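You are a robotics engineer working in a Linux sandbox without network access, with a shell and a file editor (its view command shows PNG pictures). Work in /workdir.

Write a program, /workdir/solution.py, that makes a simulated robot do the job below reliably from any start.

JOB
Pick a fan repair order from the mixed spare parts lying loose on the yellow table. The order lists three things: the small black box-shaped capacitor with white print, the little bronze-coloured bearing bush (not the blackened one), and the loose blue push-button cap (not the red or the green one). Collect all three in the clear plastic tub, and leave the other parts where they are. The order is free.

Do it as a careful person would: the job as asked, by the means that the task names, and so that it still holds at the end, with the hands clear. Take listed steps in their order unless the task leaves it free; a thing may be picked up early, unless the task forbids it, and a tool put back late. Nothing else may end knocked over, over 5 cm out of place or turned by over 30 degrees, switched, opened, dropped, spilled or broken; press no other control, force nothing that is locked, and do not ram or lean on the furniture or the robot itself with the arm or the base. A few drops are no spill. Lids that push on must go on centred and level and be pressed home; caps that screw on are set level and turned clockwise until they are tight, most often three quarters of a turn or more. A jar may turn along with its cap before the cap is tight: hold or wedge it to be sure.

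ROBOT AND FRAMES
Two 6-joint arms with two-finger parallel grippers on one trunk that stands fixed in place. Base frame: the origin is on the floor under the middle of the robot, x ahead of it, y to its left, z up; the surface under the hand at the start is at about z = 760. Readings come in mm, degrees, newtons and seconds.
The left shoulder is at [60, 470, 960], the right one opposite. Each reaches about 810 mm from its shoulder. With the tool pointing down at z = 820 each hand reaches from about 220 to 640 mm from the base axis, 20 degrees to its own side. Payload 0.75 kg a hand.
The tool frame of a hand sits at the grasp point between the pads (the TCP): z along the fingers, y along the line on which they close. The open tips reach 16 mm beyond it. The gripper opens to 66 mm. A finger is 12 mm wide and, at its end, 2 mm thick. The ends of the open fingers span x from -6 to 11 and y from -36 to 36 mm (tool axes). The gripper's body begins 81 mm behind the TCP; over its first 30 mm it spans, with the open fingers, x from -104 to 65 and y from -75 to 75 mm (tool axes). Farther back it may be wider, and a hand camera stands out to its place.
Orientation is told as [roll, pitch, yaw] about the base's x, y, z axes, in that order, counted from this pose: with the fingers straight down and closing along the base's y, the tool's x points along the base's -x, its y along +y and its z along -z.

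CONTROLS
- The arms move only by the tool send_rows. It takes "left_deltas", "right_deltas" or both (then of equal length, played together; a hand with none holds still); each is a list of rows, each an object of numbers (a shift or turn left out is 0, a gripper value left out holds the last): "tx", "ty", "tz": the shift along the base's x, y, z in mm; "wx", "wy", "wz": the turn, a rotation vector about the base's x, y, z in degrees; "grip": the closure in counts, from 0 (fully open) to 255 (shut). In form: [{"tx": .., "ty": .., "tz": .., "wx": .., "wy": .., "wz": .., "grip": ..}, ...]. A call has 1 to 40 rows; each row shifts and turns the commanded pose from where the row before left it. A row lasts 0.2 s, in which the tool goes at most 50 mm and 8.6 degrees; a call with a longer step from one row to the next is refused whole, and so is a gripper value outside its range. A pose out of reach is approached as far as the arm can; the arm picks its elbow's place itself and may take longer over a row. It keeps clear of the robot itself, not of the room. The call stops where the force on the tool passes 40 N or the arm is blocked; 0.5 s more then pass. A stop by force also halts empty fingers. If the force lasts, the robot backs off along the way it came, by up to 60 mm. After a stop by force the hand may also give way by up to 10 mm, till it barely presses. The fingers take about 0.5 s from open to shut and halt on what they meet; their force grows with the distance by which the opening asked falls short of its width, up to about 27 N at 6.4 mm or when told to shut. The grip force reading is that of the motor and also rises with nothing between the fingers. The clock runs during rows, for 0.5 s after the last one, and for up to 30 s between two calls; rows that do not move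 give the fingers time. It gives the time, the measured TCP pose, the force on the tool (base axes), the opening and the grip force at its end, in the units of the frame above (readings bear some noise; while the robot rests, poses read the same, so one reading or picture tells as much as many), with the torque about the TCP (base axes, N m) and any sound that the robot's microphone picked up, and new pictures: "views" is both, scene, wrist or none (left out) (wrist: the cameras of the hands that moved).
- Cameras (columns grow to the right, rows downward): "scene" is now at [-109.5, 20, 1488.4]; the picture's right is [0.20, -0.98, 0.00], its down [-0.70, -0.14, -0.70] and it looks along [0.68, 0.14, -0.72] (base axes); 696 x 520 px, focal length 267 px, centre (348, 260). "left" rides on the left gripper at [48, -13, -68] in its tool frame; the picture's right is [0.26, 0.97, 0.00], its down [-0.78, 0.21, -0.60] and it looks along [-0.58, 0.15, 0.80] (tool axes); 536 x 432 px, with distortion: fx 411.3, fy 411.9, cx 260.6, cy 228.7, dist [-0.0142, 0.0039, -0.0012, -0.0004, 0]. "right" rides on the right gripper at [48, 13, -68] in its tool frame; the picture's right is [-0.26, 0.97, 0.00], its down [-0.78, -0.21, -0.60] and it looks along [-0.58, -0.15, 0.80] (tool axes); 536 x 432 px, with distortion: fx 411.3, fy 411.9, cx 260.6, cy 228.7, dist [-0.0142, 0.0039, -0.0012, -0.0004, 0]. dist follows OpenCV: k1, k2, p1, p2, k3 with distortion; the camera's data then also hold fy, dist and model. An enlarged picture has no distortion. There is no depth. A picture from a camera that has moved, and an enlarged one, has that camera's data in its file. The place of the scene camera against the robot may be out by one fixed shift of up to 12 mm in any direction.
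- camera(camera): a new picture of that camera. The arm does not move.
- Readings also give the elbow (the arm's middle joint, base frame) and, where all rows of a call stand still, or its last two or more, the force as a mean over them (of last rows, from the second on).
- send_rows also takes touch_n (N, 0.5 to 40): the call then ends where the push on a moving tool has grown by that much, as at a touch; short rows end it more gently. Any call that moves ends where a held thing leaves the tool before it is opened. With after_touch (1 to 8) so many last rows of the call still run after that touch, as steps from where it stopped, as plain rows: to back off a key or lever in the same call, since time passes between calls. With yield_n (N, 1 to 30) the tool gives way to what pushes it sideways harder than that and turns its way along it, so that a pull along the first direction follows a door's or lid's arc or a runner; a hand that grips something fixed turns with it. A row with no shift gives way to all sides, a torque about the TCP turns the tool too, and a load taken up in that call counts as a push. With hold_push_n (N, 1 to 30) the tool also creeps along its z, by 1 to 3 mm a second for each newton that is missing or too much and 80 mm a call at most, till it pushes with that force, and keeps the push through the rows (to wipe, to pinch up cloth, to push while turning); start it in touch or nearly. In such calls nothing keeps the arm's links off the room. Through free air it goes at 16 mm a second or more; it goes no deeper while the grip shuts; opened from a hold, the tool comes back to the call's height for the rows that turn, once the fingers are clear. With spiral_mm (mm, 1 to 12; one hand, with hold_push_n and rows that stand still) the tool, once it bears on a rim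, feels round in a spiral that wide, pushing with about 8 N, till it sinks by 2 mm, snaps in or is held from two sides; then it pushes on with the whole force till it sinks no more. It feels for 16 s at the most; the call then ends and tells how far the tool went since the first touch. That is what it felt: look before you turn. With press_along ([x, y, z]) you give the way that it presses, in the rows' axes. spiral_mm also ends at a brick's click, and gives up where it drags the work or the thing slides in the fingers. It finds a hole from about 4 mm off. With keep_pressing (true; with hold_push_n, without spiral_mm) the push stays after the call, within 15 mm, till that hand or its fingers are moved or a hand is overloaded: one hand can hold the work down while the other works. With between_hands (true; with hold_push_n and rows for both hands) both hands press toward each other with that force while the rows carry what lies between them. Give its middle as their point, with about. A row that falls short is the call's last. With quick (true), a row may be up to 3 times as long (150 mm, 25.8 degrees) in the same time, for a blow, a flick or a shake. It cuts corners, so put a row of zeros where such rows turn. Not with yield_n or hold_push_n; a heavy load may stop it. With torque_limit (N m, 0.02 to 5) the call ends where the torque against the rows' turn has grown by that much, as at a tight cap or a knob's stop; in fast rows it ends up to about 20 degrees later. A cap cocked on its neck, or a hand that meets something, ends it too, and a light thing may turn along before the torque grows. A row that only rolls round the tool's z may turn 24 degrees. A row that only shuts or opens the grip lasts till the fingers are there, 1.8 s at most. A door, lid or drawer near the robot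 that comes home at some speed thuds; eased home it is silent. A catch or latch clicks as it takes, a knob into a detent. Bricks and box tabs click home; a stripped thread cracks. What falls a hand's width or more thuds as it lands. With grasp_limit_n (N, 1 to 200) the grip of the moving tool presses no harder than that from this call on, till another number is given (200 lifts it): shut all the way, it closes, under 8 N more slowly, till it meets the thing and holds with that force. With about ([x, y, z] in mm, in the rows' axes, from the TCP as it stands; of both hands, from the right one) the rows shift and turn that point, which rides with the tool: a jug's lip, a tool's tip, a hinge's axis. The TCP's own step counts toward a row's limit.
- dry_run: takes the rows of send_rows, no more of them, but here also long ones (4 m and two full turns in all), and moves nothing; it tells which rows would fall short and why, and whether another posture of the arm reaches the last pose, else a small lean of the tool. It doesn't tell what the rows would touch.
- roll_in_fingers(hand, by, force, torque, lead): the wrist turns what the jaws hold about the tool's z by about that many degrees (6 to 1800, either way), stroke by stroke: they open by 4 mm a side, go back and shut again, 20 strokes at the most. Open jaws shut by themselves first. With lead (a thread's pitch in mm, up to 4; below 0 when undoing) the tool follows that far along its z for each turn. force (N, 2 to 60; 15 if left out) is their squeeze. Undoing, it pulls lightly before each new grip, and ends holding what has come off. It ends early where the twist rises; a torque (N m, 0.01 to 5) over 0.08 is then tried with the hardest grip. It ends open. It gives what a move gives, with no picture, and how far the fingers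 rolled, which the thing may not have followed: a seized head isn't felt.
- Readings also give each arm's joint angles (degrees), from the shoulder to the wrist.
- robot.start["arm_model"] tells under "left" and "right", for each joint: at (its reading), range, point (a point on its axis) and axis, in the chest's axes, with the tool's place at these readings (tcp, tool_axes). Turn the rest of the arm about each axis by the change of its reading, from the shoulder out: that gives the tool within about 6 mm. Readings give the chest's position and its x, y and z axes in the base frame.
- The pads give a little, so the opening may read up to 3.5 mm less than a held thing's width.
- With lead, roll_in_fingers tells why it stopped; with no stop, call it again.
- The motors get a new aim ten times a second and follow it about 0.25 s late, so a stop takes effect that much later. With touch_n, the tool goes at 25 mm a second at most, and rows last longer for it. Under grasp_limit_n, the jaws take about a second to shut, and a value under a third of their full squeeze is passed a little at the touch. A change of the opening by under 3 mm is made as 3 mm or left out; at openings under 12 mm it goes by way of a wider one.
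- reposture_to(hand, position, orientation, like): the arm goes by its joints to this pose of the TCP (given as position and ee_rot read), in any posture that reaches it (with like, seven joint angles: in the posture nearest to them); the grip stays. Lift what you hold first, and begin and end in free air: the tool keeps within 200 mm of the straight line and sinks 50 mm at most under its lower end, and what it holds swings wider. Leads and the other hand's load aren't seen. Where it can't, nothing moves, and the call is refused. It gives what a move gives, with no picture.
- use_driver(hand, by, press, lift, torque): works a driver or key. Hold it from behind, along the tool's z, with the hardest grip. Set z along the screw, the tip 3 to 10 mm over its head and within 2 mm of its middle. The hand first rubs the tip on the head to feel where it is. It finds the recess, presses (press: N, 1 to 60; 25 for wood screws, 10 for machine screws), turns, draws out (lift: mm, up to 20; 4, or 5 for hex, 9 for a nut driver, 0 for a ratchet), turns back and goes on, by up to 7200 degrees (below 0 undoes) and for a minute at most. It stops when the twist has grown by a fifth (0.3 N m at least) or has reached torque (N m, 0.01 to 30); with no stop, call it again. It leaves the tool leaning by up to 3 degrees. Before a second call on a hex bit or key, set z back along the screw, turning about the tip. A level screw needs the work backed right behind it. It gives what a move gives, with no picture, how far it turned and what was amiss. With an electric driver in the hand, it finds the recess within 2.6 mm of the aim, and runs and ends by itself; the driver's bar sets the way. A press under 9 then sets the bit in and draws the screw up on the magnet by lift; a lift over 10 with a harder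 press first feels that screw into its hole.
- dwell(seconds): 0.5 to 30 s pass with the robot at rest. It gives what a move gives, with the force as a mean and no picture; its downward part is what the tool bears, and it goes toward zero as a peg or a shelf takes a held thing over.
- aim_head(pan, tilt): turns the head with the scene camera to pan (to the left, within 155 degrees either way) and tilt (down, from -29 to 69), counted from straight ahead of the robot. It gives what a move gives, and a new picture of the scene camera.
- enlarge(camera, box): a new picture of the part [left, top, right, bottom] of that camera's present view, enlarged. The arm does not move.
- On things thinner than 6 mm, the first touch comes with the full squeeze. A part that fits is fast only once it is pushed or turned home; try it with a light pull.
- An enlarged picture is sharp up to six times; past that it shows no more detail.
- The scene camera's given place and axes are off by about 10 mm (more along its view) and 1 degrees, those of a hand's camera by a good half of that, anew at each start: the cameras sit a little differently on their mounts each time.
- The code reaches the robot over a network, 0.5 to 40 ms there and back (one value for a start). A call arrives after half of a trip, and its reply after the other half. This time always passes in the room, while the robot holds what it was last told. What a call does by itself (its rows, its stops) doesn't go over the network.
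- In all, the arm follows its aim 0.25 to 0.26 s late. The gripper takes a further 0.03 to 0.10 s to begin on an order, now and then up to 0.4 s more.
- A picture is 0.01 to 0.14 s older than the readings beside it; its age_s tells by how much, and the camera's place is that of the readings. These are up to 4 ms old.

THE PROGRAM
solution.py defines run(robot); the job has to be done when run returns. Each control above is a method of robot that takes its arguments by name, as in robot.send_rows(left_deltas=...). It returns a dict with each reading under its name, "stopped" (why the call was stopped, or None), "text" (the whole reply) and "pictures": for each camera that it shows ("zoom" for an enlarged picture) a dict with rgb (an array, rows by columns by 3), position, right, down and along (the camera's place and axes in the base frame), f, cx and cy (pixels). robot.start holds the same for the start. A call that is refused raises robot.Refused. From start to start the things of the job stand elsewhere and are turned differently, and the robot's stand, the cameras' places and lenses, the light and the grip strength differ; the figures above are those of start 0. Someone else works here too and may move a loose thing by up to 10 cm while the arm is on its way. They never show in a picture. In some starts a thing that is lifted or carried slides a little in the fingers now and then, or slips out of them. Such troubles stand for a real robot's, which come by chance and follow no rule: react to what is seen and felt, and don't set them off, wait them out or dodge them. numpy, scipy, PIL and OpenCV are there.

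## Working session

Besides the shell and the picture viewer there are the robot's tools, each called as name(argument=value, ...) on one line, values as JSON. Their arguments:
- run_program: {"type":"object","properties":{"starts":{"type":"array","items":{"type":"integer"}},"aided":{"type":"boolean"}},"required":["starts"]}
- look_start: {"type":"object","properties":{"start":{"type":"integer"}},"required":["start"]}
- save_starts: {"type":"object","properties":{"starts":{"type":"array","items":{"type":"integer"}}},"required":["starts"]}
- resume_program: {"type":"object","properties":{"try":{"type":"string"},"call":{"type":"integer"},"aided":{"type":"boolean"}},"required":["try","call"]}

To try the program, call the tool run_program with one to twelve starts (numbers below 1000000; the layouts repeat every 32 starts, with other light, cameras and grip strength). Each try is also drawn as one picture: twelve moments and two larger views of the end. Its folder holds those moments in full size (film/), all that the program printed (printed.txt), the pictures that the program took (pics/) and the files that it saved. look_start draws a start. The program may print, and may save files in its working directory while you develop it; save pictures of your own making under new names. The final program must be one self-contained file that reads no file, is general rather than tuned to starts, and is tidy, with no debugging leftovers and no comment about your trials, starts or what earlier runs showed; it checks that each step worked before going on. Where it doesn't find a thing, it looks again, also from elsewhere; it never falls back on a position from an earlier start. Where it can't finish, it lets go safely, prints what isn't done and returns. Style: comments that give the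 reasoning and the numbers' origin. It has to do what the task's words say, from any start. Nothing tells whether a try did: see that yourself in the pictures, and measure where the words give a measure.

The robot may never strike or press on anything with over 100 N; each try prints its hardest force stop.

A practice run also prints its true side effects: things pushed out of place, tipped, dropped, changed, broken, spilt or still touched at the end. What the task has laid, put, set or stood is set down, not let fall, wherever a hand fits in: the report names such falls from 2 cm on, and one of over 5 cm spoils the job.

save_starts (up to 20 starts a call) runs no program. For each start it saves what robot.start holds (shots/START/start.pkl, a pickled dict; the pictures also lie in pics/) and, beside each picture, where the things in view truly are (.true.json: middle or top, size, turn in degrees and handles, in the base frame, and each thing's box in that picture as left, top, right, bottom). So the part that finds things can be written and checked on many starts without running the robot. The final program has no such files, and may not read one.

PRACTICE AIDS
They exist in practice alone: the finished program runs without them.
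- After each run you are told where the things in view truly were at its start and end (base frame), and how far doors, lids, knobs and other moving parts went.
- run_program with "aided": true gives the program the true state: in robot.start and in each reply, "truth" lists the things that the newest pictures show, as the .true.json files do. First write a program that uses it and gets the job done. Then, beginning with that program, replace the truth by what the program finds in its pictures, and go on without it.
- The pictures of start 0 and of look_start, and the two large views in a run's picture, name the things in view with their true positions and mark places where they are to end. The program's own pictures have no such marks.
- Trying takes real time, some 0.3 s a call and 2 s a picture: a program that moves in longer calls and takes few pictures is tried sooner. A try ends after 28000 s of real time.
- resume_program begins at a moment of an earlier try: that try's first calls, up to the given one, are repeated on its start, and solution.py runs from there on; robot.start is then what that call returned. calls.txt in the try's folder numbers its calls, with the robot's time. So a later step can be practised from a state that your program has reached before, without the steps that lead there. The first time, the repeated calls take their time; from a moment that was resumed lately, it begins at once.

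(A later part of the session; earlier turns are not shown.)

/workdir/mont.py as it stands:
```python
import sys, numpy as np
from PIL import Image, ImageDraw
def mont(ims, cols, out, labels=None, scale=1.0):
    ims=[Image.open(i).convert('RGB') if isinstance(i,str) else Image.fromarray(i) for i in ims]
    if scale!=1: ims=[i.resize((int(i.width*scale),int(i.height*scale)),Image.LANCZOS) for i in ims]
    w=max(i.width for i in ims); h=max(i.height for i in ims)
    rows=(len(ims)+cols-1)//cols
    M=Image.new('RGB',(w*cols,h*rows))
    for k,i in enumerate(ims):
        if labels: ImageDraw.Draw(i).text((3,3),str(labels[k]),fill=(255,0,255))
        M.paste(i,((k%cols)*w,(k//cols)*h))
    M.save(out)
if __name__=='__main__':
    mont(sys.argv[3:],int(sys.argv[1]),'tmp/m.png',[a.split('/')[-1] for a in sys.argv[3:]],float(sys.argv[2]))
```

View /workdir/tmp/m.png

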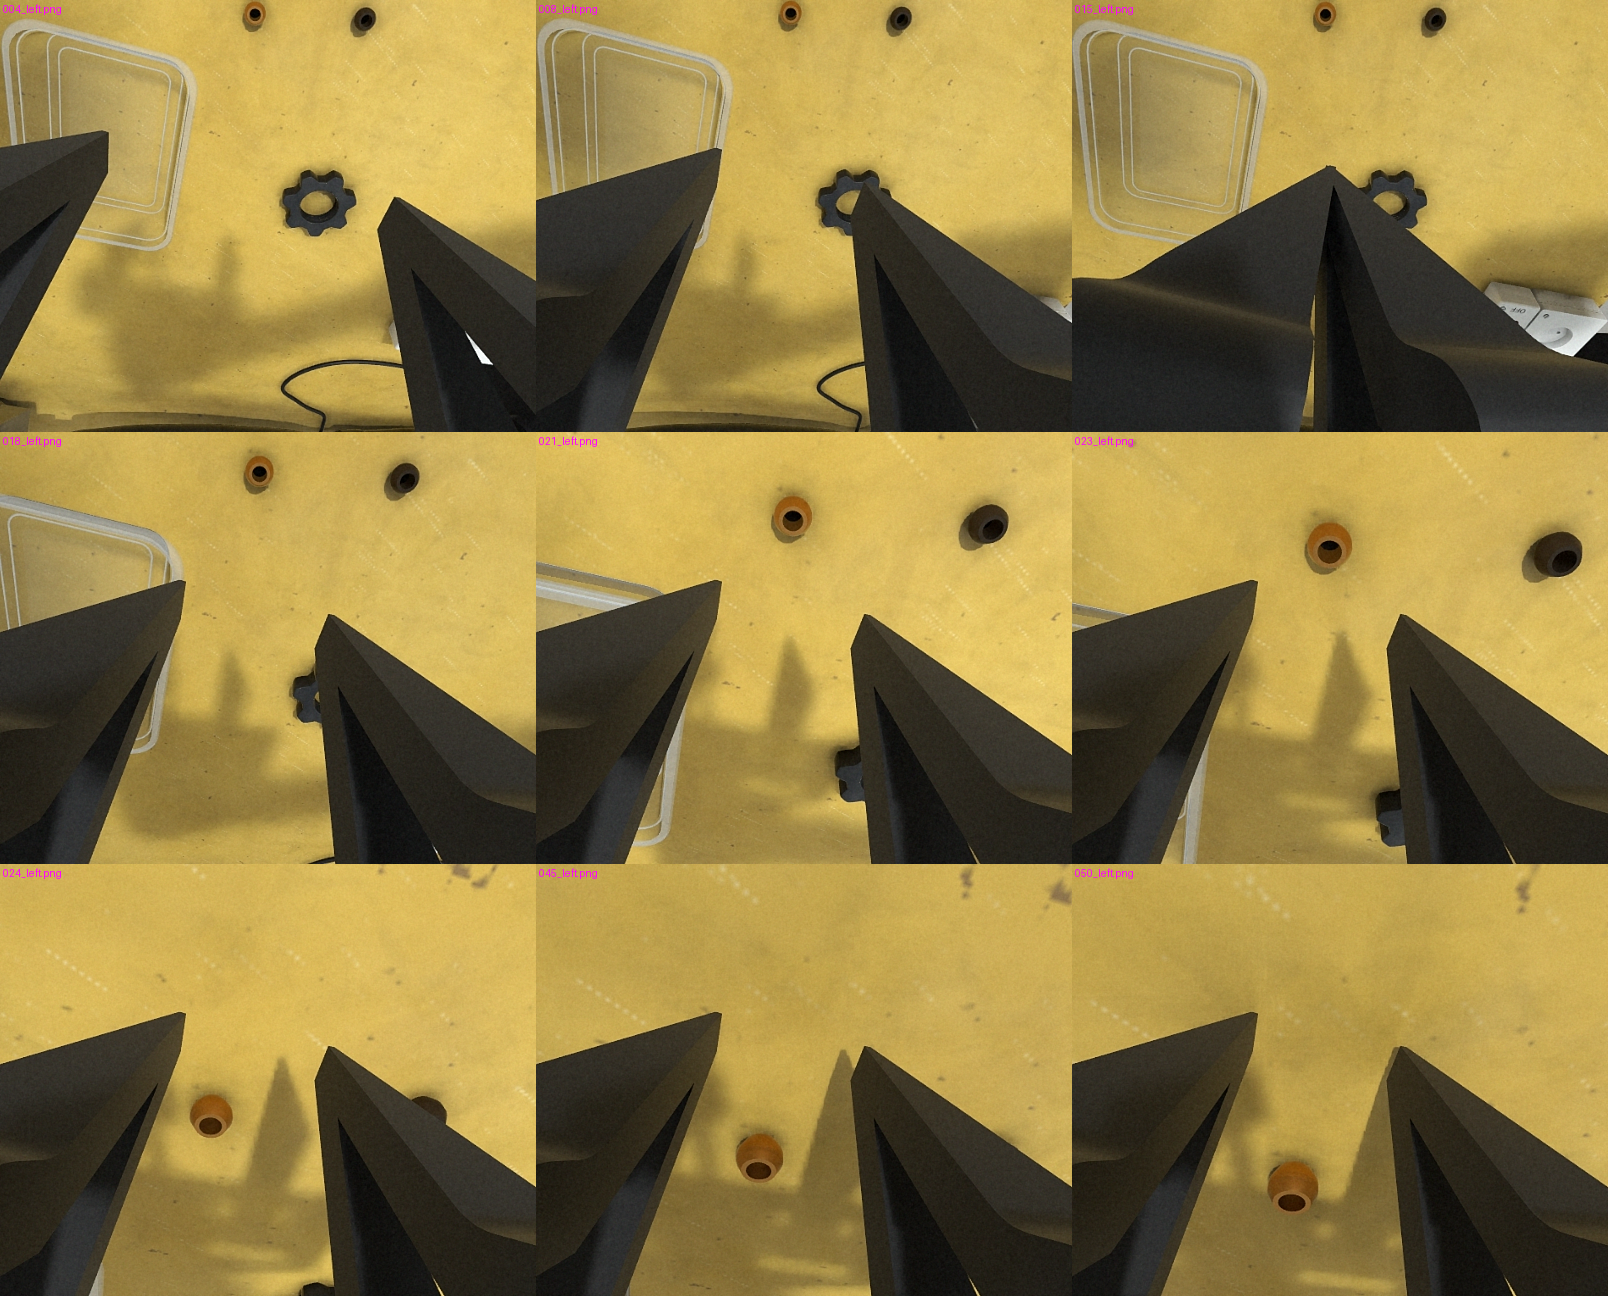

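View /workdir/runs/003_start0/pics/002_zoom.png

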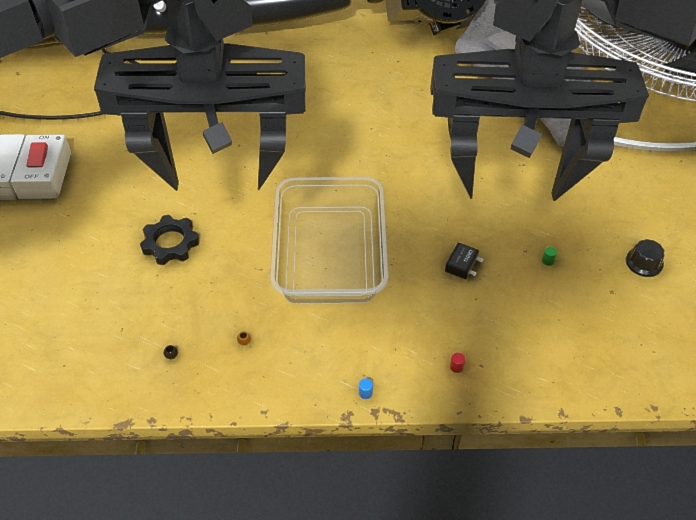

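```bash
cd /workdir; cat > truth.py <<'EOF'
import json, pickle, numpy as np
def things(s):
    out=[]
    for c in ('scene','left','right'):
        for t in json.load(open(f'shots/{s}/pics/000_{c}.true.json'))['things']:
            if not any(o['name']==t['name'] and o['centre']==t['centre'] for o in out): out.append(t)
    return out
def named(s):
    T=things(s); d={}
    g=[t for t in T if t['name']=='guard nut']
    off=np.array(g[0]['centre'][:2])-[480,200] if g else np.array([t for t in T if t['name']=='spinner knob'][0]['centre'][:2])-[440,-350]
    for t in T:
        n=t['name']; c=np.array(t['centre'][:2])
        if n=='spare key cap':
            n='red' if np.allclose(c-off,[305,-120],atol=1.5) else 'green' if np.allclose(c-off,[445,-240],atol=1.5) else 'blue'
        n={'run capacitor':'capacitor','parts tub':'tub','bronze bearing bush':'bush','blackened worn bush':'black','guard nut':'nut','spinner knob':'knob'}.get(n,n)
        d[n]=t
    d['off']=off
    return d
EOF
python3 -c "
from truth import *
def tilt(p,h,sub=0):
    d=np.hypot(p[0]-60,p[1]-(470 if h=='l' else -470))-sub
    return int(np.degrees(np.arcsin(np.clip((d-592)/216,0,1))))
def rimdist(p,tub):
    a=np.radians(tub['yaw']); R=np.array([[np.cos(a),np.sin(a)],[-np.sin(a),np.cos(a)]])
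    q=np.abs(R@(np.array(p[:2])-tub['centre'][:2]))-[60-15,82-15]
    return np.hypot(*np.maximum(q,0))-15
for s in range(32):
    d=named(s); t=d['tub']['centre']
    o=f\"{s:2d} off {d['off']} tub L{tilt(t,'l',20):2d} R{tilt(t,'r',20):2d} |\"
    for n in ('capacitor','bush','blue'):
        if n in d:
            p=d[n]['centre']
            nn=min(np.hypot(*(np.array(p[:2])-d[k]['centre'][:2])) for k in ('capacitor','bush','blue','red','green','black','nut','knob') if k in d and k!=n)
            o+=f\" {n[:4]} L{tilt(p,'l'):2d} R{tilt(p,'r'):2d} rim {rimdist(p,d['tub']):4.0f} nn {nn:4.0f} |\"
        else: o+=f' {n} ?'
    print(o)
"
```

```text
 0 off [0. 0.] tub L 0 R 3 | capa L36 R 0 rim   94 nn   98 | bush L 0 R12 rim   55 nn   78 | blue L 0 R 0 rim  102 nn  100 |
 1 off [ 50. 100.] tub L15 R19 | capa L16 R 0 rim   82 nn   83 | bush ? blue L 0 R 0 rim  164 nn   44 |
 2 off [100.  50.] tub L22 R19 | capa L63 R 0 rim  173 nn  112 | bush L 0 R52 rim   72 nn  120 | blue L 0 R32 rim  159 nn   80 |
 3 off [-50. -50.] tub L31 R 0 | capa L23 R 0 rim   51 nn   50 | bush L 0 R32 rim  253 nn   80 | blue L 0 R 0 rim   79 nn  143 |
 4 off [   0. -100.] tub L13 R 0 | capa L90 R 0 rim  332 nn  183 | bush L 0 R 1 rim  155 nn   38 | blue L 0 R 0 rim   75 nn   59 |
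 5 off [-50. -50.] tub L15 R 0 | capa L77 R 0 rim   77 nn   50 | bush L 0 R10 rim  110 nn   78 | blue L 0 R 0 rim   38 nn   84 |
 6 off [   0. -100.] tub L44 R 0 | capa L29 R 0 rim   70 nn   50 | bush L 0 R17 rim  223 nn   47 | blue L 1 R 0 rim   88 nn  126 |
 7 off [  0. 100.] tub L13 R 0 | capa L45 R 0 rim  104 nn   76 | bush L 0 R46 rim  155 nn  113 | blue L 0 R 0 rim  114 nn   55 |
 8 off [ 0. 50.] tub L20 R 0 | capa L34 R 0 rim  110 nn   96 | bush ? blue L 0 R 3 rim  155 nn  146 |
 9 off [100.   0.] tub L17 R28 | capa L62 R 0 rim  102 nn   81 | bush L 9 R 0 rim   45 nn   58 | blue L 2 R 0 rim  100 nn   58 |
10 off [-50. -50.] tub L13 R 0 | capa L63 R 0 rim   47 nn   67 | bush L 0 R29 rim  178 nn   82 | blue L 5 R 0 rim   54 nn   80 |
11 off [50. 50.] tub L11 R 8 | capa L48 R 0 rim   46 nn   43 | bush L 0 R38 rim  170 nn   42 | blue L 0 R28 rim  191 nn   49 |
12 off [   0. -100.] tub L40 R 0 | capa L90 R 0 rim  202 nn  130 | bush L 0 R16 rim  215 nn   42 | blue L 0 R 0 rim   86 nn  136 |
13 off [50. 50.] tub L 6 R22 | capa L27 R 0 rim  205 nn   89 | bush ? blue L 0 R 0 rim  149 nn   97 |
14 off [0. 0.] tub L 8 R 1 | capa L29 R 0 rim  128 nn   58 | bush L 0 R33 rim   59 nn   95 | blue L 0 R 5 rim  124 nn   89 |
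15 off [-50. -50.] tub L22 R 0 | capa L90 R 0 rim  162 nn   75 | bush L 0 R16 rim   93 nn   78 | blue L 0 R 0 rim   32 nn  103 |
16 off [ 50. 100.] tub L16 R11 | capa L40 R 0 rim   73 nn   46 | bush L 0 R61 rim  122 nn  110 | blue L 0 R22 rim  103 nn  110 |
17 off [  0. 100.] tub L 9 R11 | capa L36 R 0 rim  147 nn   97 | bush L 0 R30 rim   99 nn  120 | blue L 0 R 6 rim  182 nn  120 |
18 off [  0. 100.] tub L 0 R 6 | capa L 0 R 0 rim  146 nn   82 | bush L 0 R41 rim   48 nn  114 | blue L 0 R15 rim   76 nn  114 |
19 off [ 50. -50.] tub L54 R 0 | capa L24 R 0 rim  126 nn   45 | bush L 0 R21 rim  185 nn  104 | blue L 0 R 0 rim  217 nn   87 |
20 off [   0. -100.] tub L45 R 0 | capa L90 R 0 rim  269 nn  130 | bush L 0 R18 rim  223 nn   50 | blue L 0 R 0 rim  158 nn   45 |
21 off [  0. 100.] tub L 0 R17 | capa L32 R 0 rim  128 nn   52 | bush L 0 R26 rim   97 nn   98 | blue L 0 R 5 rim   69 nn   98 |
22 off [-50. -50.] tub L18 R 0 | capa L90 R 0 rim  139 nn   52 | bush L 0 R37 rim  223 nn   86 | blue L 9 R 0 rim  102 nn   43 |
23 off [ 50. 100.] tub L 2 R21 | capa L23 R 0 rim  107 nn   96 | bush L 0 R23 rim   44 nn   52 | blue L 0 R22 rim   94 nn   52 |
24 off [-50. -50.] tub L12 R 0 | capa L90 R 0 rim  150 nn   80 | bush L 0 R18 rim  126 nn   76 | blue L 0 R 0 rim   27 nn  145 |
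25 off [   0. -100.] tub L17 R 0 | capa L90 R 0 rim  188 nn   70 | bush L 0 R 0 rim  144 nn   69 | blue L39 R 0 rim   61 nn   81 |
26 off [   0. -100.] tub L14 R 0 | capa L90 R 0 rim  235 nn   75 | bush ? blue L 5 R 0 rim  160 nn  120 |
27 off [   0. -100.] tub L19 R 0 | capa L90 R 0 rim  275 nn   85 | bush L 0 R15 rim  129 nn   46 | blue ?
28 off [50. 50.] tub L24 R 1 | capa L 8 R 0 rim   57 nn   56 | bush L 0 R41 rim  118 nn   50 | blue L 0 R27 rim   69 nn   50 |
29 off [0. 0.] tub L20 R 0 | capa L30 R 0 rim  148 nn   83 | bush L 0 R 9 rim  200 nn   84 | blue L 0 R 0 rim   91 nn   67 |
30 off [100. 100.] tub L16 R28 | capa L34 R 0 rim  156 nn  111 | bush L 0 R30 rim   65 nn   75 | blue L 0 R 9 rim   70 nn   72 |
31 off [0. 0.] tub L 5 R 0 | capa L48 R 0 rim   69 nn   73 | bush L 0 R27 rim   58 nn  101 | blue L 0 R 0 rim  100 nn  110 |
```

```bash
cd /workdir; cat > fing.py <<'EOF'
import pickle, numpy as np, cv2
L=pickle.load(open('runs/003_start0/log.pkl','rb'))
from mont import mont
ims=[]
for tag,r in L:
    if tag.startswith('gpic'):
        im=r['pictures']['left']['rgb']
        ims.append(im[100:280,60:460])
mont(ims[:6],2,'tmp/m.png',scale=2.4)
EOF
python3 fing.py
```

```text
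(no output)
```

View /workdir/tmp/m.png

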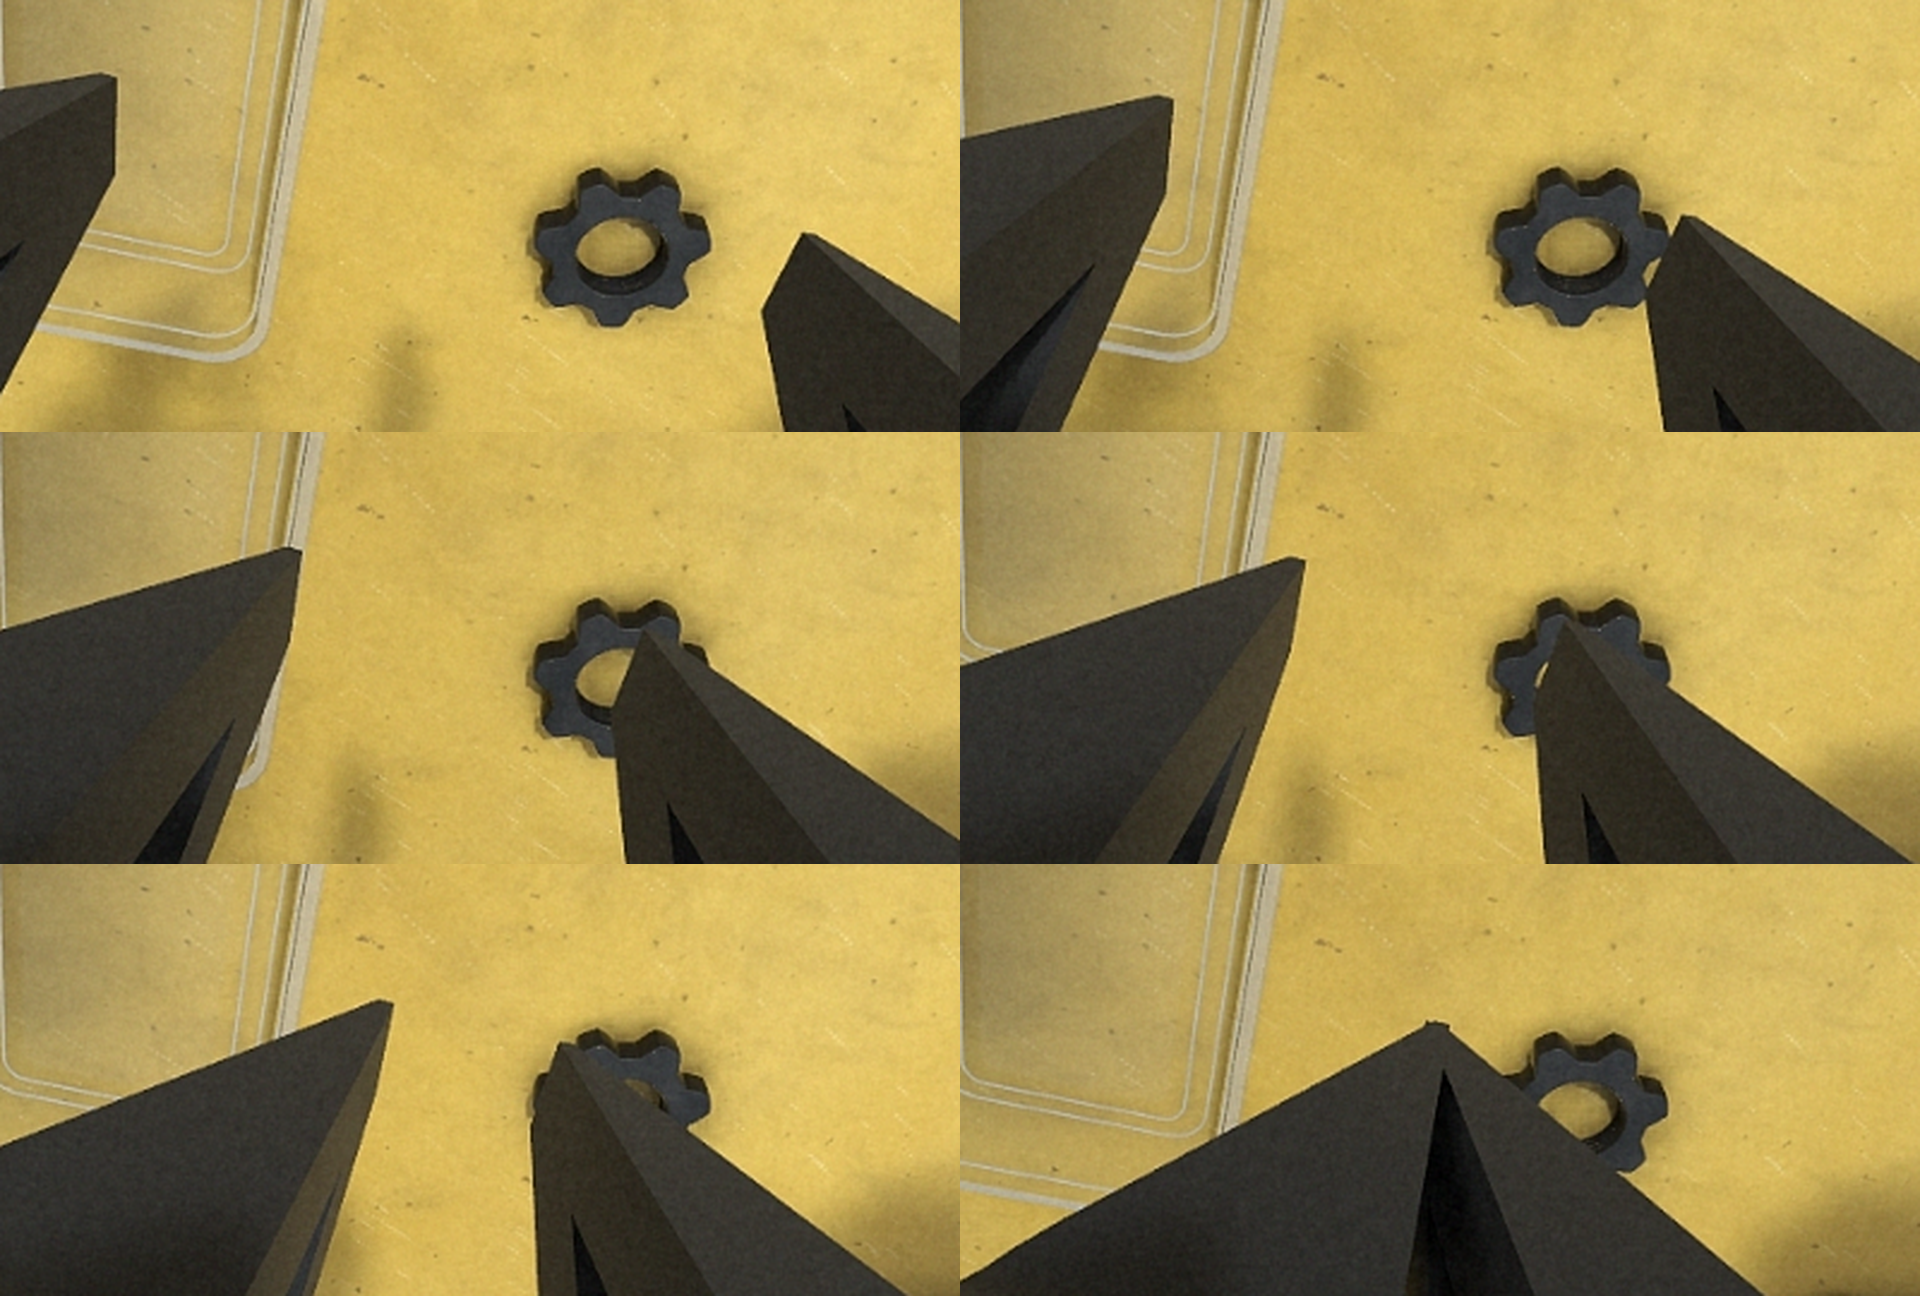

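```bash
cd /workdir; cat > fing.py <<'EOF'
import pickle, numpy as np, cv2
from mont import mont
from scipy.spatial.transform import Rotation as Rot
from scipy import ndimage as ndi
R0=np.diag([-1.,1,-1])
def toolR(r,h): return Rot.from_euler('xyz',r[h+'_ee_rot'],degrees=True).as_matrix()@R0
def camtool(r,h,p):
    R=toolR(r,h); return R.T@(p['position']-r[h+'_position']), np.array([p['right'],p['down'],p['along']])@R
def corners(im):
    g=im[...,0].astype(np.float32)
    m=(cv2.GaussianBlur(g,(0,0),0.7)<95).astype(np.uint8)
    n,lab=cv2.connectedComponents(m)
    out=[]
    for side in (0,1):
        col=lab[200:420,2] if side==0 else lab[250:420,-3]
        k=np.bincount(col[col>0]).argmax()
        mm=(lab==k).astype(np.uint8)
        c=max(cv2.findContours(mm,cv2.RETR_EXTERNAL,cv2.CHAIN_APPROX_NONE)[0],key=len)
        a=cv2.approxPolyDP(c,1.3,True)[:,0]
        out.append(a)
    return out
if __name__=='__main__':
    for s in (0,1,2,4,5):
        r=pickle.load(open(f'shots/{s}/start.pkl','rb'))
        for h in ('left','right'):
            p=r['pictures'][h]; t,R=camtool(r,h,p)
            print(s,h,t.round(2),R.round(4).tolist(),p['f'],p['cx'],p['cy'])
            for a in corners(p['rgb']): print('   ',[tuple(map(int,q)) for q in a if q[1]<330])
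EOF
python3 fing.py
```

```text
0 left [ 48.27 -12.65 -68.04] [[0.2545, 0.9671, 0.0001], [-0.775, 0.2041, -0.598], [-0.5783, 0.1522, 0.8014]] 411.3 260.6 228.7
    [(107, 132), (96, 131), (14, 146), (0, 147), (107, 172)]
    [(394, 198), (378, 228), (378, 234), (392, 306), (393, 319), (391, 323), (393, 321), (396, 327), (535, 281), (401, 199)]
0 right [ 48.55  11.39 -68.06] [[-0.2577, 0.9663, -0.0017], [-0.7748, -0.2078, -0.5971], [-0.5773, -0.1526, 0.8022]] 411.3 260.6 228.7
    [(118, 219), (112, 220), (104, 225), (87, 218), (78, 218), (71, 221), (64, 231), (65, 236), (61, 246), (62, 252), (0, 292), (135, 255), (135, 249)]
    [(410, 151), (407, 153), (409, 192), (535, 176), (434, 154)]
1 left [ 47.29 -13.04 -67.86] [[0.2566, 0.9664, -0.0018], [-0.7759, 0.2049, -0.5965], [-0.5762, 0.1545, 0.8026]] 411.3 260.6 228.7
    [(108, 106), (96, 104), (0, 111), (107, 152)]
    [(535, 242), (445, 194), (424, 185), (403, 220), (423, 308), (424, 319), (422, 320), (396, 312), (387, 312), (382, 315), (376, 328), (389, 313), (420, 320), (426, 324), (495, 312), (496, 310)]
1 right [ 45.85  11.82 -68.04] [[-0.2562, 0.9666, -0.002], [-0.776, -0.2069, -0.5959], [-0.5763, -0.1511, 0.8031]] 411.3 260.6 228.7
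    [(92, 183), (84, 185), (0, 229), (0, 318), (22, 298), (24, 299), (11, 324), (112, 219)]
    [(395, 107), (398, 151), (535, 115), (405, 105)]
2 left [ 47.69 -11.69 -68.01] [[0.2545, 0.9671, 0.0005], [-0.7759, 0.2045, -0.5968], [-0.5772, 0.1516, 0.8025]] 411.3 260.6 228.7
    [(114, 107), (0, 115), (114, 152), (117, 109)]
    [(535, 252), (423, 189), (411, 184), (392, 216)]
2 right [ 49.38  12.6  -68.37] [[-0.258, 0.9662, 0.0007], [-0.776, -0.2067, -0.5958], [-0.5755, -0.1542, 0.8032]] 411.3 260.6 228.7
    [(91, 204), (79, 208), (0, 253), (25, 316), (27, 317), (91, 311), (93, 310), (102, 320), (118, 322), (124, 319), (136, 301), (134, 290), (122, 282), (106, 281), (99, 283), (110, 235)]
    [(371, 136), (370, 142), (374, 176), (535, 165), (382, 136)]
4 left [ 47.97 -13.07 -68.32] [[0.2554, 0.9668, -0.0019], [-0.7762, 0.2038, -0.5967], [-0.5766, 0.1539, 0.8025]] 411.3 260.6 228.7
    [(88, 96), (71, 94), (0, 97), (0, 288), (88, 145)]
    [(535, 240), (434, 186), (425, 183), (403, 221), (410, 259), (419, 293), (418, 302), (421, 304)]
4 right [ 47.2   10.73 -68.07] [[-0.2564, 0.9666, -0.0017], [-0.7763, -0.2069, -0.5956], [-0.5759, -0.1513, 0.8033]] 411.3 260.6 228.7
    [(132, 199), (124, 201), (0, 279), (132, 329), (140, 328), (146, 325), (141, 325), (144, 323), (134, 323), (134, 315), (148, 228)]
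    [(535, 143), (420, 127), (409, 128), (411, 167), (492, 315), (265, 329), (241, 316), (237, 317), (231, 313), (225, 312), (220, 306), (213, 302), (213, 298), (209, 300), (202, 295), (196, 295), (192, 298), (191, 295), (188, 297), (186, 295), (178, 296), (176, 293), (173, 297), (171, 294), (167, 293), (168, 291), (165, 293), (172, 300), (185, 306), (191, 311), (194, 311), (196, 315), (202, 319), (197, 320), (204, 323), (199, 327), (195, 326), (191, 328), (150, 329)]
5 left [ 47.65 -13.07 -68.01] [[0.2564, 0.9666, 0.0004], [-0.7754, 0.2058, -0.5969], [-0.577, 0.1528, 0.8022]] 411.3 260.6 228.7
    [(0, 144), (535, 265), (407, 192), (402, 194), (388, 220), (388, 227), (361, 325), (322, 324), (297, 329), (134, 165), (137, 126), (128, 125)]
    [(0, 144), (535, 265), (407, 192), (402, 194), (388, 220), (388, 227), (361, 325), (322, 324), (297, 329), (134, 165), (137, 126), (128, 125)]
5 right [ 46.36  11.   -68.36] [[-0.2559, 0.9668, -0.0001], [-0.7756, -0.2054, -0.5969], [-0.5771, -0.1525, 0.8023]] 411.3 260.6 228.7
    [(123, 212), (118, 212), (0, 289), (138, 246), (138, 238)]
    [(385, 148), (387, 179), (390, 189), (441, 293), (535, 179), (399, 148)]
```

```bash
cd /workdir; cat > fing2.py <<'EOF'
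import pickle, numpy as np, cv2
from fing import toolR, camtool
from scipy import ndimage as ndi
from scipy.optimize import least_squares
from scipy.spatial.transform import Rotation as Rot
L=pickle.load(open('runs/003_start0/log.pkl','rb'))
for tag,r in L:
    if 'left_position' in r and 'left' in r.get('pictures',{}):
        t,R=camtool(r,'left',r['pictures']['left']); print(tag,t.round(2),R[2].round(4))
K=np.array([[411.3,0,260.6],[0,411.9,228.7],[0,0,1]]); D=np.array([-0.0142,0.0039,-0.0012,-0.0004,0])
def proj(P,t,R):
    c=(P-t)@R.T
    return cv2.projectPoints(c.reshape(-1,1,3),np.zeros(3),np.zeros(3),K,D)[0].reshape(-1,2)
r=L[0][1]; t,R=camtool(r,'left',r['pictures']['left'])
def ray(u,v):
    x,y=cv2.undistortPoints(np.array([[[u,v]]],float),K,D)[0,0]; return np.array([x,y,1])@R
def tri(a,b,w):
    da,db=ray(*a),ray(*b)
    k=np.linalg.lstsq(np.stack([-da,db],1),np.array([0,w,0]),rcond=None)[0]
    return t+k[0]*da,t+k[1]*db
print(tri((108.5,131.5),(394.5,197.),66)); print(tri((108,172.5),(377.5,230),66))
print(tri((185.,149),(329,182.5),33)); print(tri((181,187),(315,216),33))
print(tri((108.5,131.5),(185,149),16.5)); print(tri((329,182.5),(394.5,197),16.5))
EOF
python3 fing2.py
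```

```text
start [ 48.27 -12.65 -68.04] [-0.5783  0.1522  0.8014]
over [ 47.96 -12.2  -67.86] [-0.578   0.1517  0.8017]
880 [ 48.06 -12.62 -67.94] [-0.578   0.1531  0.8016]
850 [ 48.24 -12.42 -67.93] [-0.5771  0.1526  0.8022]
820 [ 48.26 -12.82 -67.74] [-0.5781  0.1534  0.8013]
side [ 48.28 -12.17 -67.88] [-0.5783  0.1521  0.8015]
800 [ 48.36 -12.52 -68.04] [-0.5785  0.1527  0.8013]
down3 [ 47.96 -12.6  -67.96] [-0.5776  0.1523  0.8019]
down3 [ 48.36 -12.5  -67.86] [-0.5777  0.1526  0.8019]
down3 [ 48.16 -12.5  -68.06] [-0.5776  0.1523  0.8019]
down3 [ 47.84 -12.42 -68.02] [-0.5778  0.1518  0.8019]
down3 [ 48.16 -12.72 -68.04] [-0.578   0.1531  0.8016]
down3 [ 48.24 -12.32 -68.23] [-0.5771  0.1525  0.8023]
down3 [ 48.34 -12.76 -67.78] [-0.5783  0.153   0.8013]
touch [ 47.9  -12.67 -68.34] [-0.5776  0.1534  0.8018]
(array([  5.64121521, -34.78615303,  14.03951146]), array([ 5.98277515, 31.21160572, 14.21630047]))
(array([ -4.50536679, -34.51632027,  14.12917092]), array([-4.13310576, 31.48071947, 14.36747841]))
(array([  6.08583665, -18.43033446,  13.38031171]), array([ 6.15520624, 14.5694806 , 13.41623942]))
(array([ -4.43341097, -17.99304037,  14.68113579]), array([-4.31924346, 15.00640447, 14.75383866]))
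(array([  5.13554456, -35.04869701,  15.01314892]), array([  5.21779377, -18.54921688,  15.05572588]))
(array([ 5.56162765, 14.9531545 , 14.56430203]), array([ 5.75262043, 31.45034092, 14.6639906 ]))
```

```bash
cd /workdir; cat > fing3.py <<'EOF'
import pickle, numpy as np, cv2
from fing import toolR, camtool
from scipy import ndimage as ndi
from scipy.optimize import least_squares
from scipy.spatial.transform import Rotation as Rot
from mont import mont
Dd=np.array([-0.0142,0.0039,-0.0012,-0.0004,0])
def proj(P,t,R):
    c=(P-t)@R.T; x,y=c[:,0]/c[:,2],c[:,1]/c[:,2]; r2=x*x+y*y; k=1+Dd[0]*r2+Dd[1]*r2*r2
    return np.stack([411.3*(x*k+2*Dd[2]*x*y+Dd[3]*(r2+2*x*x))+260.6,411.9*(y*k+Dd[2]*(r2+2*y*y)+2*Dd[3]*x*y)+228.7],1)
# model: A far end, P0, P1, P2, D far end (y measured outward from the pad face)
def outline(m):
    x1,z1,x2,z2,dy,th,ax,ay,dx,dyy=m
    return np.array([[x1+ax,dy+th+ay,z1-25],[x1,dy+th,z1],[x1,dy,z1],[x2,dy,z2],[x2+dx,dy+dyy,z2-25]])
FR=[(0,np.linspace(.05,.93,16)),(1,np.array([.4,.6])),(2,np.linspace(.12,.88,10)),(3,np.linspace(.07,.95,16))]
def samples(m,w,s):
    O=outline(m).copy(); O[:,1]=s*(O[:,1]+w/2)
    P=np.vstack([O[i]+f[:,None]*(O[i+1]-O[i]) for i,f in FR]); T=np.vstack([np.tile(O[i+1]-O[i],(len(f),1)) for i,f in FR])
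    return P,T/np.linalg.norm(T,axis=1)[:,None]
def edge(m,w,t,R):
    U=[];N=[]
    for s in (-1,1):
        P,T=samples(m,w,s); u=proj(P,t,R); d=proj(P+T*.1,t,R)-u; d/=np.linalg.norm(d,axis=1)[:,None]
        U.append(u); N.append(-s*np.stack([d[:,1],-d[:,0]],1))
    return np.vstack(U),np.vstack(N)
def samp(g,u): return ndi.map_coordinates(g,[u[...,1],u[...,0]],order=1,mode='nearest')
def measure(g,U,N,rng):
    k=np.arange(-rng,rng+.01,.25); v=samp(g,U[:,None]+k[None,:,None]*N[:,None]); d=ndi.gaussian_filter1d(v,3,axis=1,order=1)*4
    i=d.argmax(1); ok=(d.max(1)>10)&(i>0)&(i<len(k)-1)
    i=np.clip(i,1,len(k)-2); j=np.arange(len(i)); a,b,c=d[j,i-1],d[j,i],d[j,i+1]
    return U+N*(k[i]+.125*(a-c)/np.minimum(a-2*b+c,-1e-6))[:,None],ok
def fit(m,im,w,t,R,rng=(5,3)):
    g=im[...,0].astype(np.float32); gb=cv2.GaussianBlur(np.minimum(g,130),(0,0),1.5)
    best=(-1e9,None)
    for dz in np.arange(-9,9.1,1.5):
        t1=t+R[2]*dz; U,N=edge(m,w,t1,R)
        sh=np.stack(np.meshgrid(np.arange(-46,47,2),np.arange(-46,47,2)),-1).reshape(-1,1,2)
        sc=(samp(gb,U+4*N+sh)-samp(gb,U-4*N+sh)).mean(1); i=sc.argmax()
        if sc[i]>best[0]: best=(sc[i],t1-(R[0]*sh[i,0,0]+R[1]*sh[i,0,1])*(90-dz)/411)
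    t1=best[1]
    for r in (8,)+rng:
        U,N=edge(m,w,t1,R); Q,ok=measure(g,U,N,r)
        f=lambda x:(((edge(m,w,x,R)[0]-Q)*N).sum(1))[ok]
        s=least_squares(f,t1,loss='soft_l1',f_scale=.7); t1=s.x
    return t1,Q,N,ok,np.median(abs(f(t1)))
if __name__=='__main__':
    data=[]
    for s in range(32):
        r=pickle.load(open(f'shots/{s}/start.pkl','rb'))
        for h in ('left','right'): data.append(((s,h),r['pictures'][h]['rgb'],66.,*camtool(r,h,r['pictures'][h])))
    L=pickle.load(open('runs/003_start0/log.pkl','rb'))
    for (_,q),(tag,r) in zip(L[:-1],L[1:]):
        if tag.startswith('gpic') and q['left_width']>10: data.append(((0,'left'),r['pictures']['left']['rgb'],q['left_width'],*data[0][3:]))
    for tag,r in L:
        if tag in('850','side') and 'left' in r['pictures']: data.append(((0,'left'),r['pictures']['left']['rgb'],33.,*data[0][3:]))
    m=np.array([5.5,16,-5,16,0,2,6,10,-6,0.])
    keys=sorted({d[0] for d in data})
    for it in range(3):
        F=[fit(m,*d[1:]) for d in data]
        print('med res',np.round(np.percentile([f[4] for f in F],[50,90,100]),2))
        x0=np.zeros((len(keys),6))
        for d,f in zip(data,F): x0[keys.index(d[0]),:3]=f[0]-d[3]
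        def res(x):
            X=x[10:].reshape(-1,6); out=[]
            for d,f in zip(data,F):
                c=X[keys.index(d[0])]
                out.append((((edge(x[:10],d[2],d[3]+c[:3],d[4]@Rot.from_rotvec(c[3:]/57.3).as_matrix())[0]-f[1])*f[2]).sum(1))*f[3]/.4)
            return np.concatenate(out+[(X/[3,3,3,.4,.4,.4]).ravel()])
        from scipy.sparse import lil_matrix
        n=len(F[0][3]); S=lil_matrix((n*len(data)+6*len(keys),10+6*len(keys)))
        for i,d in enumerate(data):
            k=keys.index(d[0]); S[i*n:(i+1)*n,:10]=1; S[i*n:(i+1)*n,10+6*k:16+6*k]=1
        for j in range(6*len(keys)): S[n*len(data)+j,10+j]=1
        s=least_squares(res,np.r_[m,x0.ravel()],jac_sparsity=S,loss='soft_l1',f_scale=2.5,max_nfev=25,x_scale='jac'); m=s.x[:10]; X=s.x[10:].reshape(-1,6)
        print(m.round(2),X.mean(0).round(2),X.std(0).round(2))
    print(X[:16].round(1))
    print([ (d[0],round(f[4],2),f[3].sum()) for d,f in zip(data,F) if f[4]>.4 or f[3].sum()<60])
    print([(d[2],(f[0]-d[3]).round(1).tolist()) for d,f in zip(data,F) if d[0]==(0,'left')])
EOF
time python3 fing3.py
```

```text
med res [1.   1.28 1.54]
[ 7.5  16.24 -2.5  16.31  0.1   1.63  5.33 10.41 -8.    1.66] [-0.12 -0.04 -0.11 -0.03 -0.02 -0.01] [4.84 3.75 5.24 0.36 0.4  0.35]
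med res [0.44 1.04 1.6 ]
[ 7.85 15.68 -2.16 15.74 -0.09  1.57  5.09 10.82 -8.59  2.26] [-0.1   0.09 -0.15 -0.01 -0.   -0.03] [5.15 3.62 5.33 0.3  0.34 0.32]
med res [0.36 1.21 1.59]
[ 7.87 15.7  -2.15 15.74 -0.09  1.59  5.05 10.85 -8.65  2.31] [-0.1   0.03 -0.13 -0.01 -0.   -0.02] [5.05 3.59 5.03 0.33 0.34 0.32]
[[  2.4   2.3   1.5  -0.    0.1  -0.6]
 [  3.4   2.3   5.4  -0.3  -0.5   0. ]
 [ -5.5   0.4   7.   -0.   -0.2   0.2]
 [ -3.7   3.8   4.6  -0.4  -0.2  -0.3]
 [ -2.8  -1.2   1.7  -0.    0.1   0.7]
 [ -1.    7.7   1.3  -0.1  -0.5  -0. ]
 [  6.   -1.2  -6.2   0.1   0.2  -0.4]
 [  8.5  -2.6   1.9  -0.5   0.1   0.2]
 [ -7.4   4.1   7.4   0.1  -0.2   0.1]
 [  3.7   0.5  -1.2   0.1  -0.   -0.7]
 [  2.5  -2.7  -5.1   0.   -0.4   0.1]
 [  9.2   5.1  -2.8   0.2   0.1  -0.4]
 [ -6.2   5.2  -0.1   0.4  -0.2   0.2]
 [  8.4   8.6 -14.8   0.3   0.1   0.1]
 [ -5.   -3.   -2.9  -0.2   0.2  -0.4]
 [  0.6  -0.5  -2.6  -0.1  -0.2  -0.4]]
[((0, 'left'), np.float64(1.05), np.int64(88)), ((2, 'left'), np.float64(1.59), np.int64(88)), ((3, 'left'), np.float64(0.62), np.int64(88)), ((3, 'right'), np.float64(0.93), np.int64(86)), ((4, 'right'), np.float64(1.28), np.int64(88)), ((5, 'right'), np.float64(0.74), np.int64(88)), ((6, 'right'), np.float64(0.21), np.int64(38)), ((7, 'left'), np.float64(0.45), np.int64(88)), ((7, 'right'), np.float64(0.58), np.int64(88)), ((9, 'left'), np.float64(1.26), np.int64(88)), ((10, 'left'), np.float64(0.96), np.int64(88)), ((11, 'left'), np.float64(0.79), np.int64(86)), ((11, 'right'), np.float64(0.73), np.int64(88)), ((12, 'left'), np.float64(1.25), np.int64(86)), ((14, 'left'), np.float64(1.48), np.int64(87)), ((14, 'right'), np.float64(1.53), np.int64(87)), ((15, 'left'), np.float64(0.78), np.int64(84)), ((16, 'right'), np.float64(0.83), np.int64(81)),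 ((19, 'left'), np.float64(0.43), np.int64(88)), ((20, 'left'), np.float64(1.21), np.int64(87)), ((22, 'left'), np.float64(0.67), np.int64(86)), ((23, 'left'), np.float64(0.63), np.int64(88)), ((24, 'right'), np.float64(0.65), np.int64(88)), ((25, 'right'), np.float64(1.05), np.int64(84)), ((26, 'left'), np.float64(0.67), np.int64(88)), ((27, 'left'), np.float64(1.18), np.int64(88)), ((27, 'right'), np.float64(0.56), np.int64(85)), ((28, 'left'), np.float64(0.54), np.int64(86)), ((28, 'right'), np.float64(0.99), np.int64(82)), ((29, 'left'), np.float64(0.66), np.int64(81)), ((31, 'left'), np.float64(1.23), np.int64(88)), ((31, 'right'), np.float64(0.52), np.int64(82)), ((0, 'left'), np.float64(1.05), np.int64(88)), ((0, 'left'), np.float64(0.62), np.int64(85))]
[(66.0, [2.1, 1.6, 1.5]), (66.0, [2.1, 1.6, 1.5]), (48.9, [1.9, 1.7, 1.8]), (33.0, [2.0, 1.7, 1.6]), (25.0, [1.8, 1.8, 1.9]), (16.1, [2.3, 1.7, 0.8]), (33.0, [2.0, 1.7, 1.6]), (33.0, [2.1, 1.7, 1.4]), (33.0, [2.0, 1.7, 1.5])]
real	1m14.304s
user	1m6.597s
sys	0m7.825s
```

```bash
cd /workdir; cat > fing4.py <<'EOF'
from fing3 import *
m=np.array([7.87,15.7,-2.15,15.74,-0.09,1.59,5.05,10.85,-8.65,2.31])
np.set_printoptions(linewidth=220,suppress=True)
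for s,h in [(0,'left'),(2,'left'),(14,'left'),(14,'right'),(1,'left'),(4,'right'),(9,'left'),(6,'right')]:
    r=pickle.load(open(f'shots/{s}/start.pkl','rb')); t,R=camtool(r,h,r['pictures'][h])
    t1,Q,N,ok,e=fit(m,r['pictures'][h]['rgb'],66,t,R)
    rr=((edge(m,66,t1,R)[0]-Q)*N).sum(1)
    print(s,h,(t1-t).round(1)); print('  ',rr[:44:2].round(1)); print('  ',rr[44::2].round(1))
    f=lambda x:((edge(m,66,t+x[:3],R@Rot.from_rotvec(x[3:]/57.3).as_matrix())[0]-Q)*N).sum(1)[ok]
    x=least_squares(f,np.r_[t1-t,0,0,0],loss='soft_l1',f_scale=.5).x
    print('   6dof',x.round(1),'camrot',(R@x[3:]).round(1),np.median(abs(f(x))).round(2))
EOF
python3 fing4.py
```

```text
0 left [2.1 1.6 1.4]
   [ 0.2  1.9  1.7  1.5  1.4  1.   1.   0.7  1.1  1.6  1.5  1.4  1.3  1.   0.1  0.1  0.1 -0.2 -0.2 -0.1 -0.3 -0.5]
   [-1.7 -1.5 -1.5 -1.3 -1.3 -1.1 -1.  -1.2 -1.7 -1.3 -1.2 -1.1 -1.1 -1.  -0.   0.1  0.1  0.1  0.3  0.   0.3  0.3]
   6dof [ 2.3  1.9  1.5  0.2  0.1 -0.5] camrot [ 0.2  0.2 -0.5] 0.09
2 left [-2.7 -0.5  1.4]
   [-2.1 -1.9 -1.9 -1.9 -1.7 -1.8 -1.7 -1.6 -1.9 -1.1 -1.  -1.1 -0.9 -1.1 -0.2 -0.2 -0.   0.   0.   0.2  0.2  0.2]
   [ 2.2  2.2  2.1  2.1  2.1  2.   1.9  1.8  2.1  1.9  1.8  1.8  1.7  1.6  0.1 -0.1 -0.  -0.2 -0.1 -0.4 -0.3 -0.6]
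   6dof [-2.8 -1.3  1.7  0.   0.1  0.7] camrot [ 0.1 -0.4  0.6] 0.12
14 left [ 0.1  0.7 -4.6]
   [ 2.2  2.1  2.   1.9  1.8  1.4  1.2  1.   1.3  1.8  1.8  1.6  1.5  1.6  0.7  0.7  0.1  0.  -0.2 -0.6 -0.8 -1. ]
   [-2.  -1.8 -1.9 -1.9 -1.8 -1.7 -1.7 -1.6 -1.9 -2.  -2.  -1.9 -1.9 -1.9 -0.1  0.   0.1  0.2  0.3  0.5  0.6  0.2]
   6dof [ 0.4 -0.1 -4.3  0.8  0.2 -0.3] camrot [ 0.4 -0.4 -0.7] 0.1
14 right [-0.2  2.5 -1.5]
   [ 1.2  1.3  1.2  1.3  1.3  1.3  1.3  1.3  1.3  1.1  1.1  1.1  1.2  1.1 -0.1 -0.1 -0.3 -0.1 -0.2 -0.1 -0.3 -0.3]
   [-3.3 -3.2 -3.1 -2.9 -2.9 -2.7 -2.5 -2.4 -2.7 -1.7 -1.7 -1.7 -1.6 -1.7 -0.4 -0.4 -0.1  0.   0.3  0.5  0.4  0.8]
   6dof [-0.8  3.1 -1.8  0.2 -0.2 -0.7] camrot [-0.3  0.3 -0.6] 0.11
1 left [-5.2  0.6  7.1]
   [-2.3 -1.2 -0.7 -0.4 -0.5 -0.3 -0.3 -0.3 -0.6 -0.2 -0.  -0.2 -0.4 -0.1 -0.1 -0.2 -0.1 -0.1 -0.2 -0.1  0.   0.1]
   [ 1.8  0.8  0.6  0.5  0.6  0.7  0.6  0.6  0.7  0.4  0.6  0.6  0.5  0.6  0.1  0.  -0.1 -0.3 -0.2 -0.1 -0.4 -0.4]
   6dof [-5.4  0.4  7.1  0.  -0.1  0.2] camrot [-0.1 -0.2  0.1] 0.12
4 right [ 3.9 -0.2 -1.4]
   [ 2.2  2.2  2.1  2.1  2.1  2.   2.   1.9  2.   1.8  1.9  1.7  1.7  1.7  0.1  0.2 -0.1 -0.2 -0.1 -0.4 -0.4 -0.5]
   [-1.9 -1.9 -1.8 -1.7 -1.8 -1.6 -1.4 -1.1 -1.8 -1.2 -1.2 -1.1 -1.2 -1.1 -0.4 -0.1 -0.  -0.   0.   0.2  0.3  0.3]
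   6dof [ 3.7  0.6 -1.2  0.1  0.  -0.7] camrot [-0.   0.4 -0.7] 0.1
9 left [  7.1  -2.1 -11.5]
   [ 2.2  2.   2.   1.7  1.6  1.5  1.1  0.9  1.3  1.7  1.7  1.5  1.3  1.2  0.5  0.2  0.3 -0.1  0.  -0.2 -0.6 -0.5]
   [-1.7 -1.6 -1.4 -1.3 -1.3 -1.3 -1.2 -1.1 -1.7 -1.6 -1.6 -1.5 -1.4 -1.4 -0.1 -0.1  0.   0.2  0.2  0.5  0.4  0.6]
   6dof [  7.4  -2.5 -11.2   0.6   0.2  -0.4] camrot [ 0.3 -0.2 -0.6] 0.07
6 right [  8.4   9.2 -14.9]
   [-1.5  0.2  0.2 -0.  -0.1  0.   0.5  0.3 -0.3  0.   0.   0.1  0.   0.   0.3  0.3  0.2  0.2 -0.1 -0.  -0.4 -0.3]
   [-6.2 -5.3 -6.2 -7.7 -4.5 -5.1 -8.4 -5.  -1.3 17.9 16.1 17.5 16.  19.4 18.2 14.3 14.5 18.  17.4 13.9 15.9 19.2]
   6dof [ 13.5  -0.1 -13.8   2.1   1.    5.5] camrot [ 0.5 -5.1  3. ] 0.09
```

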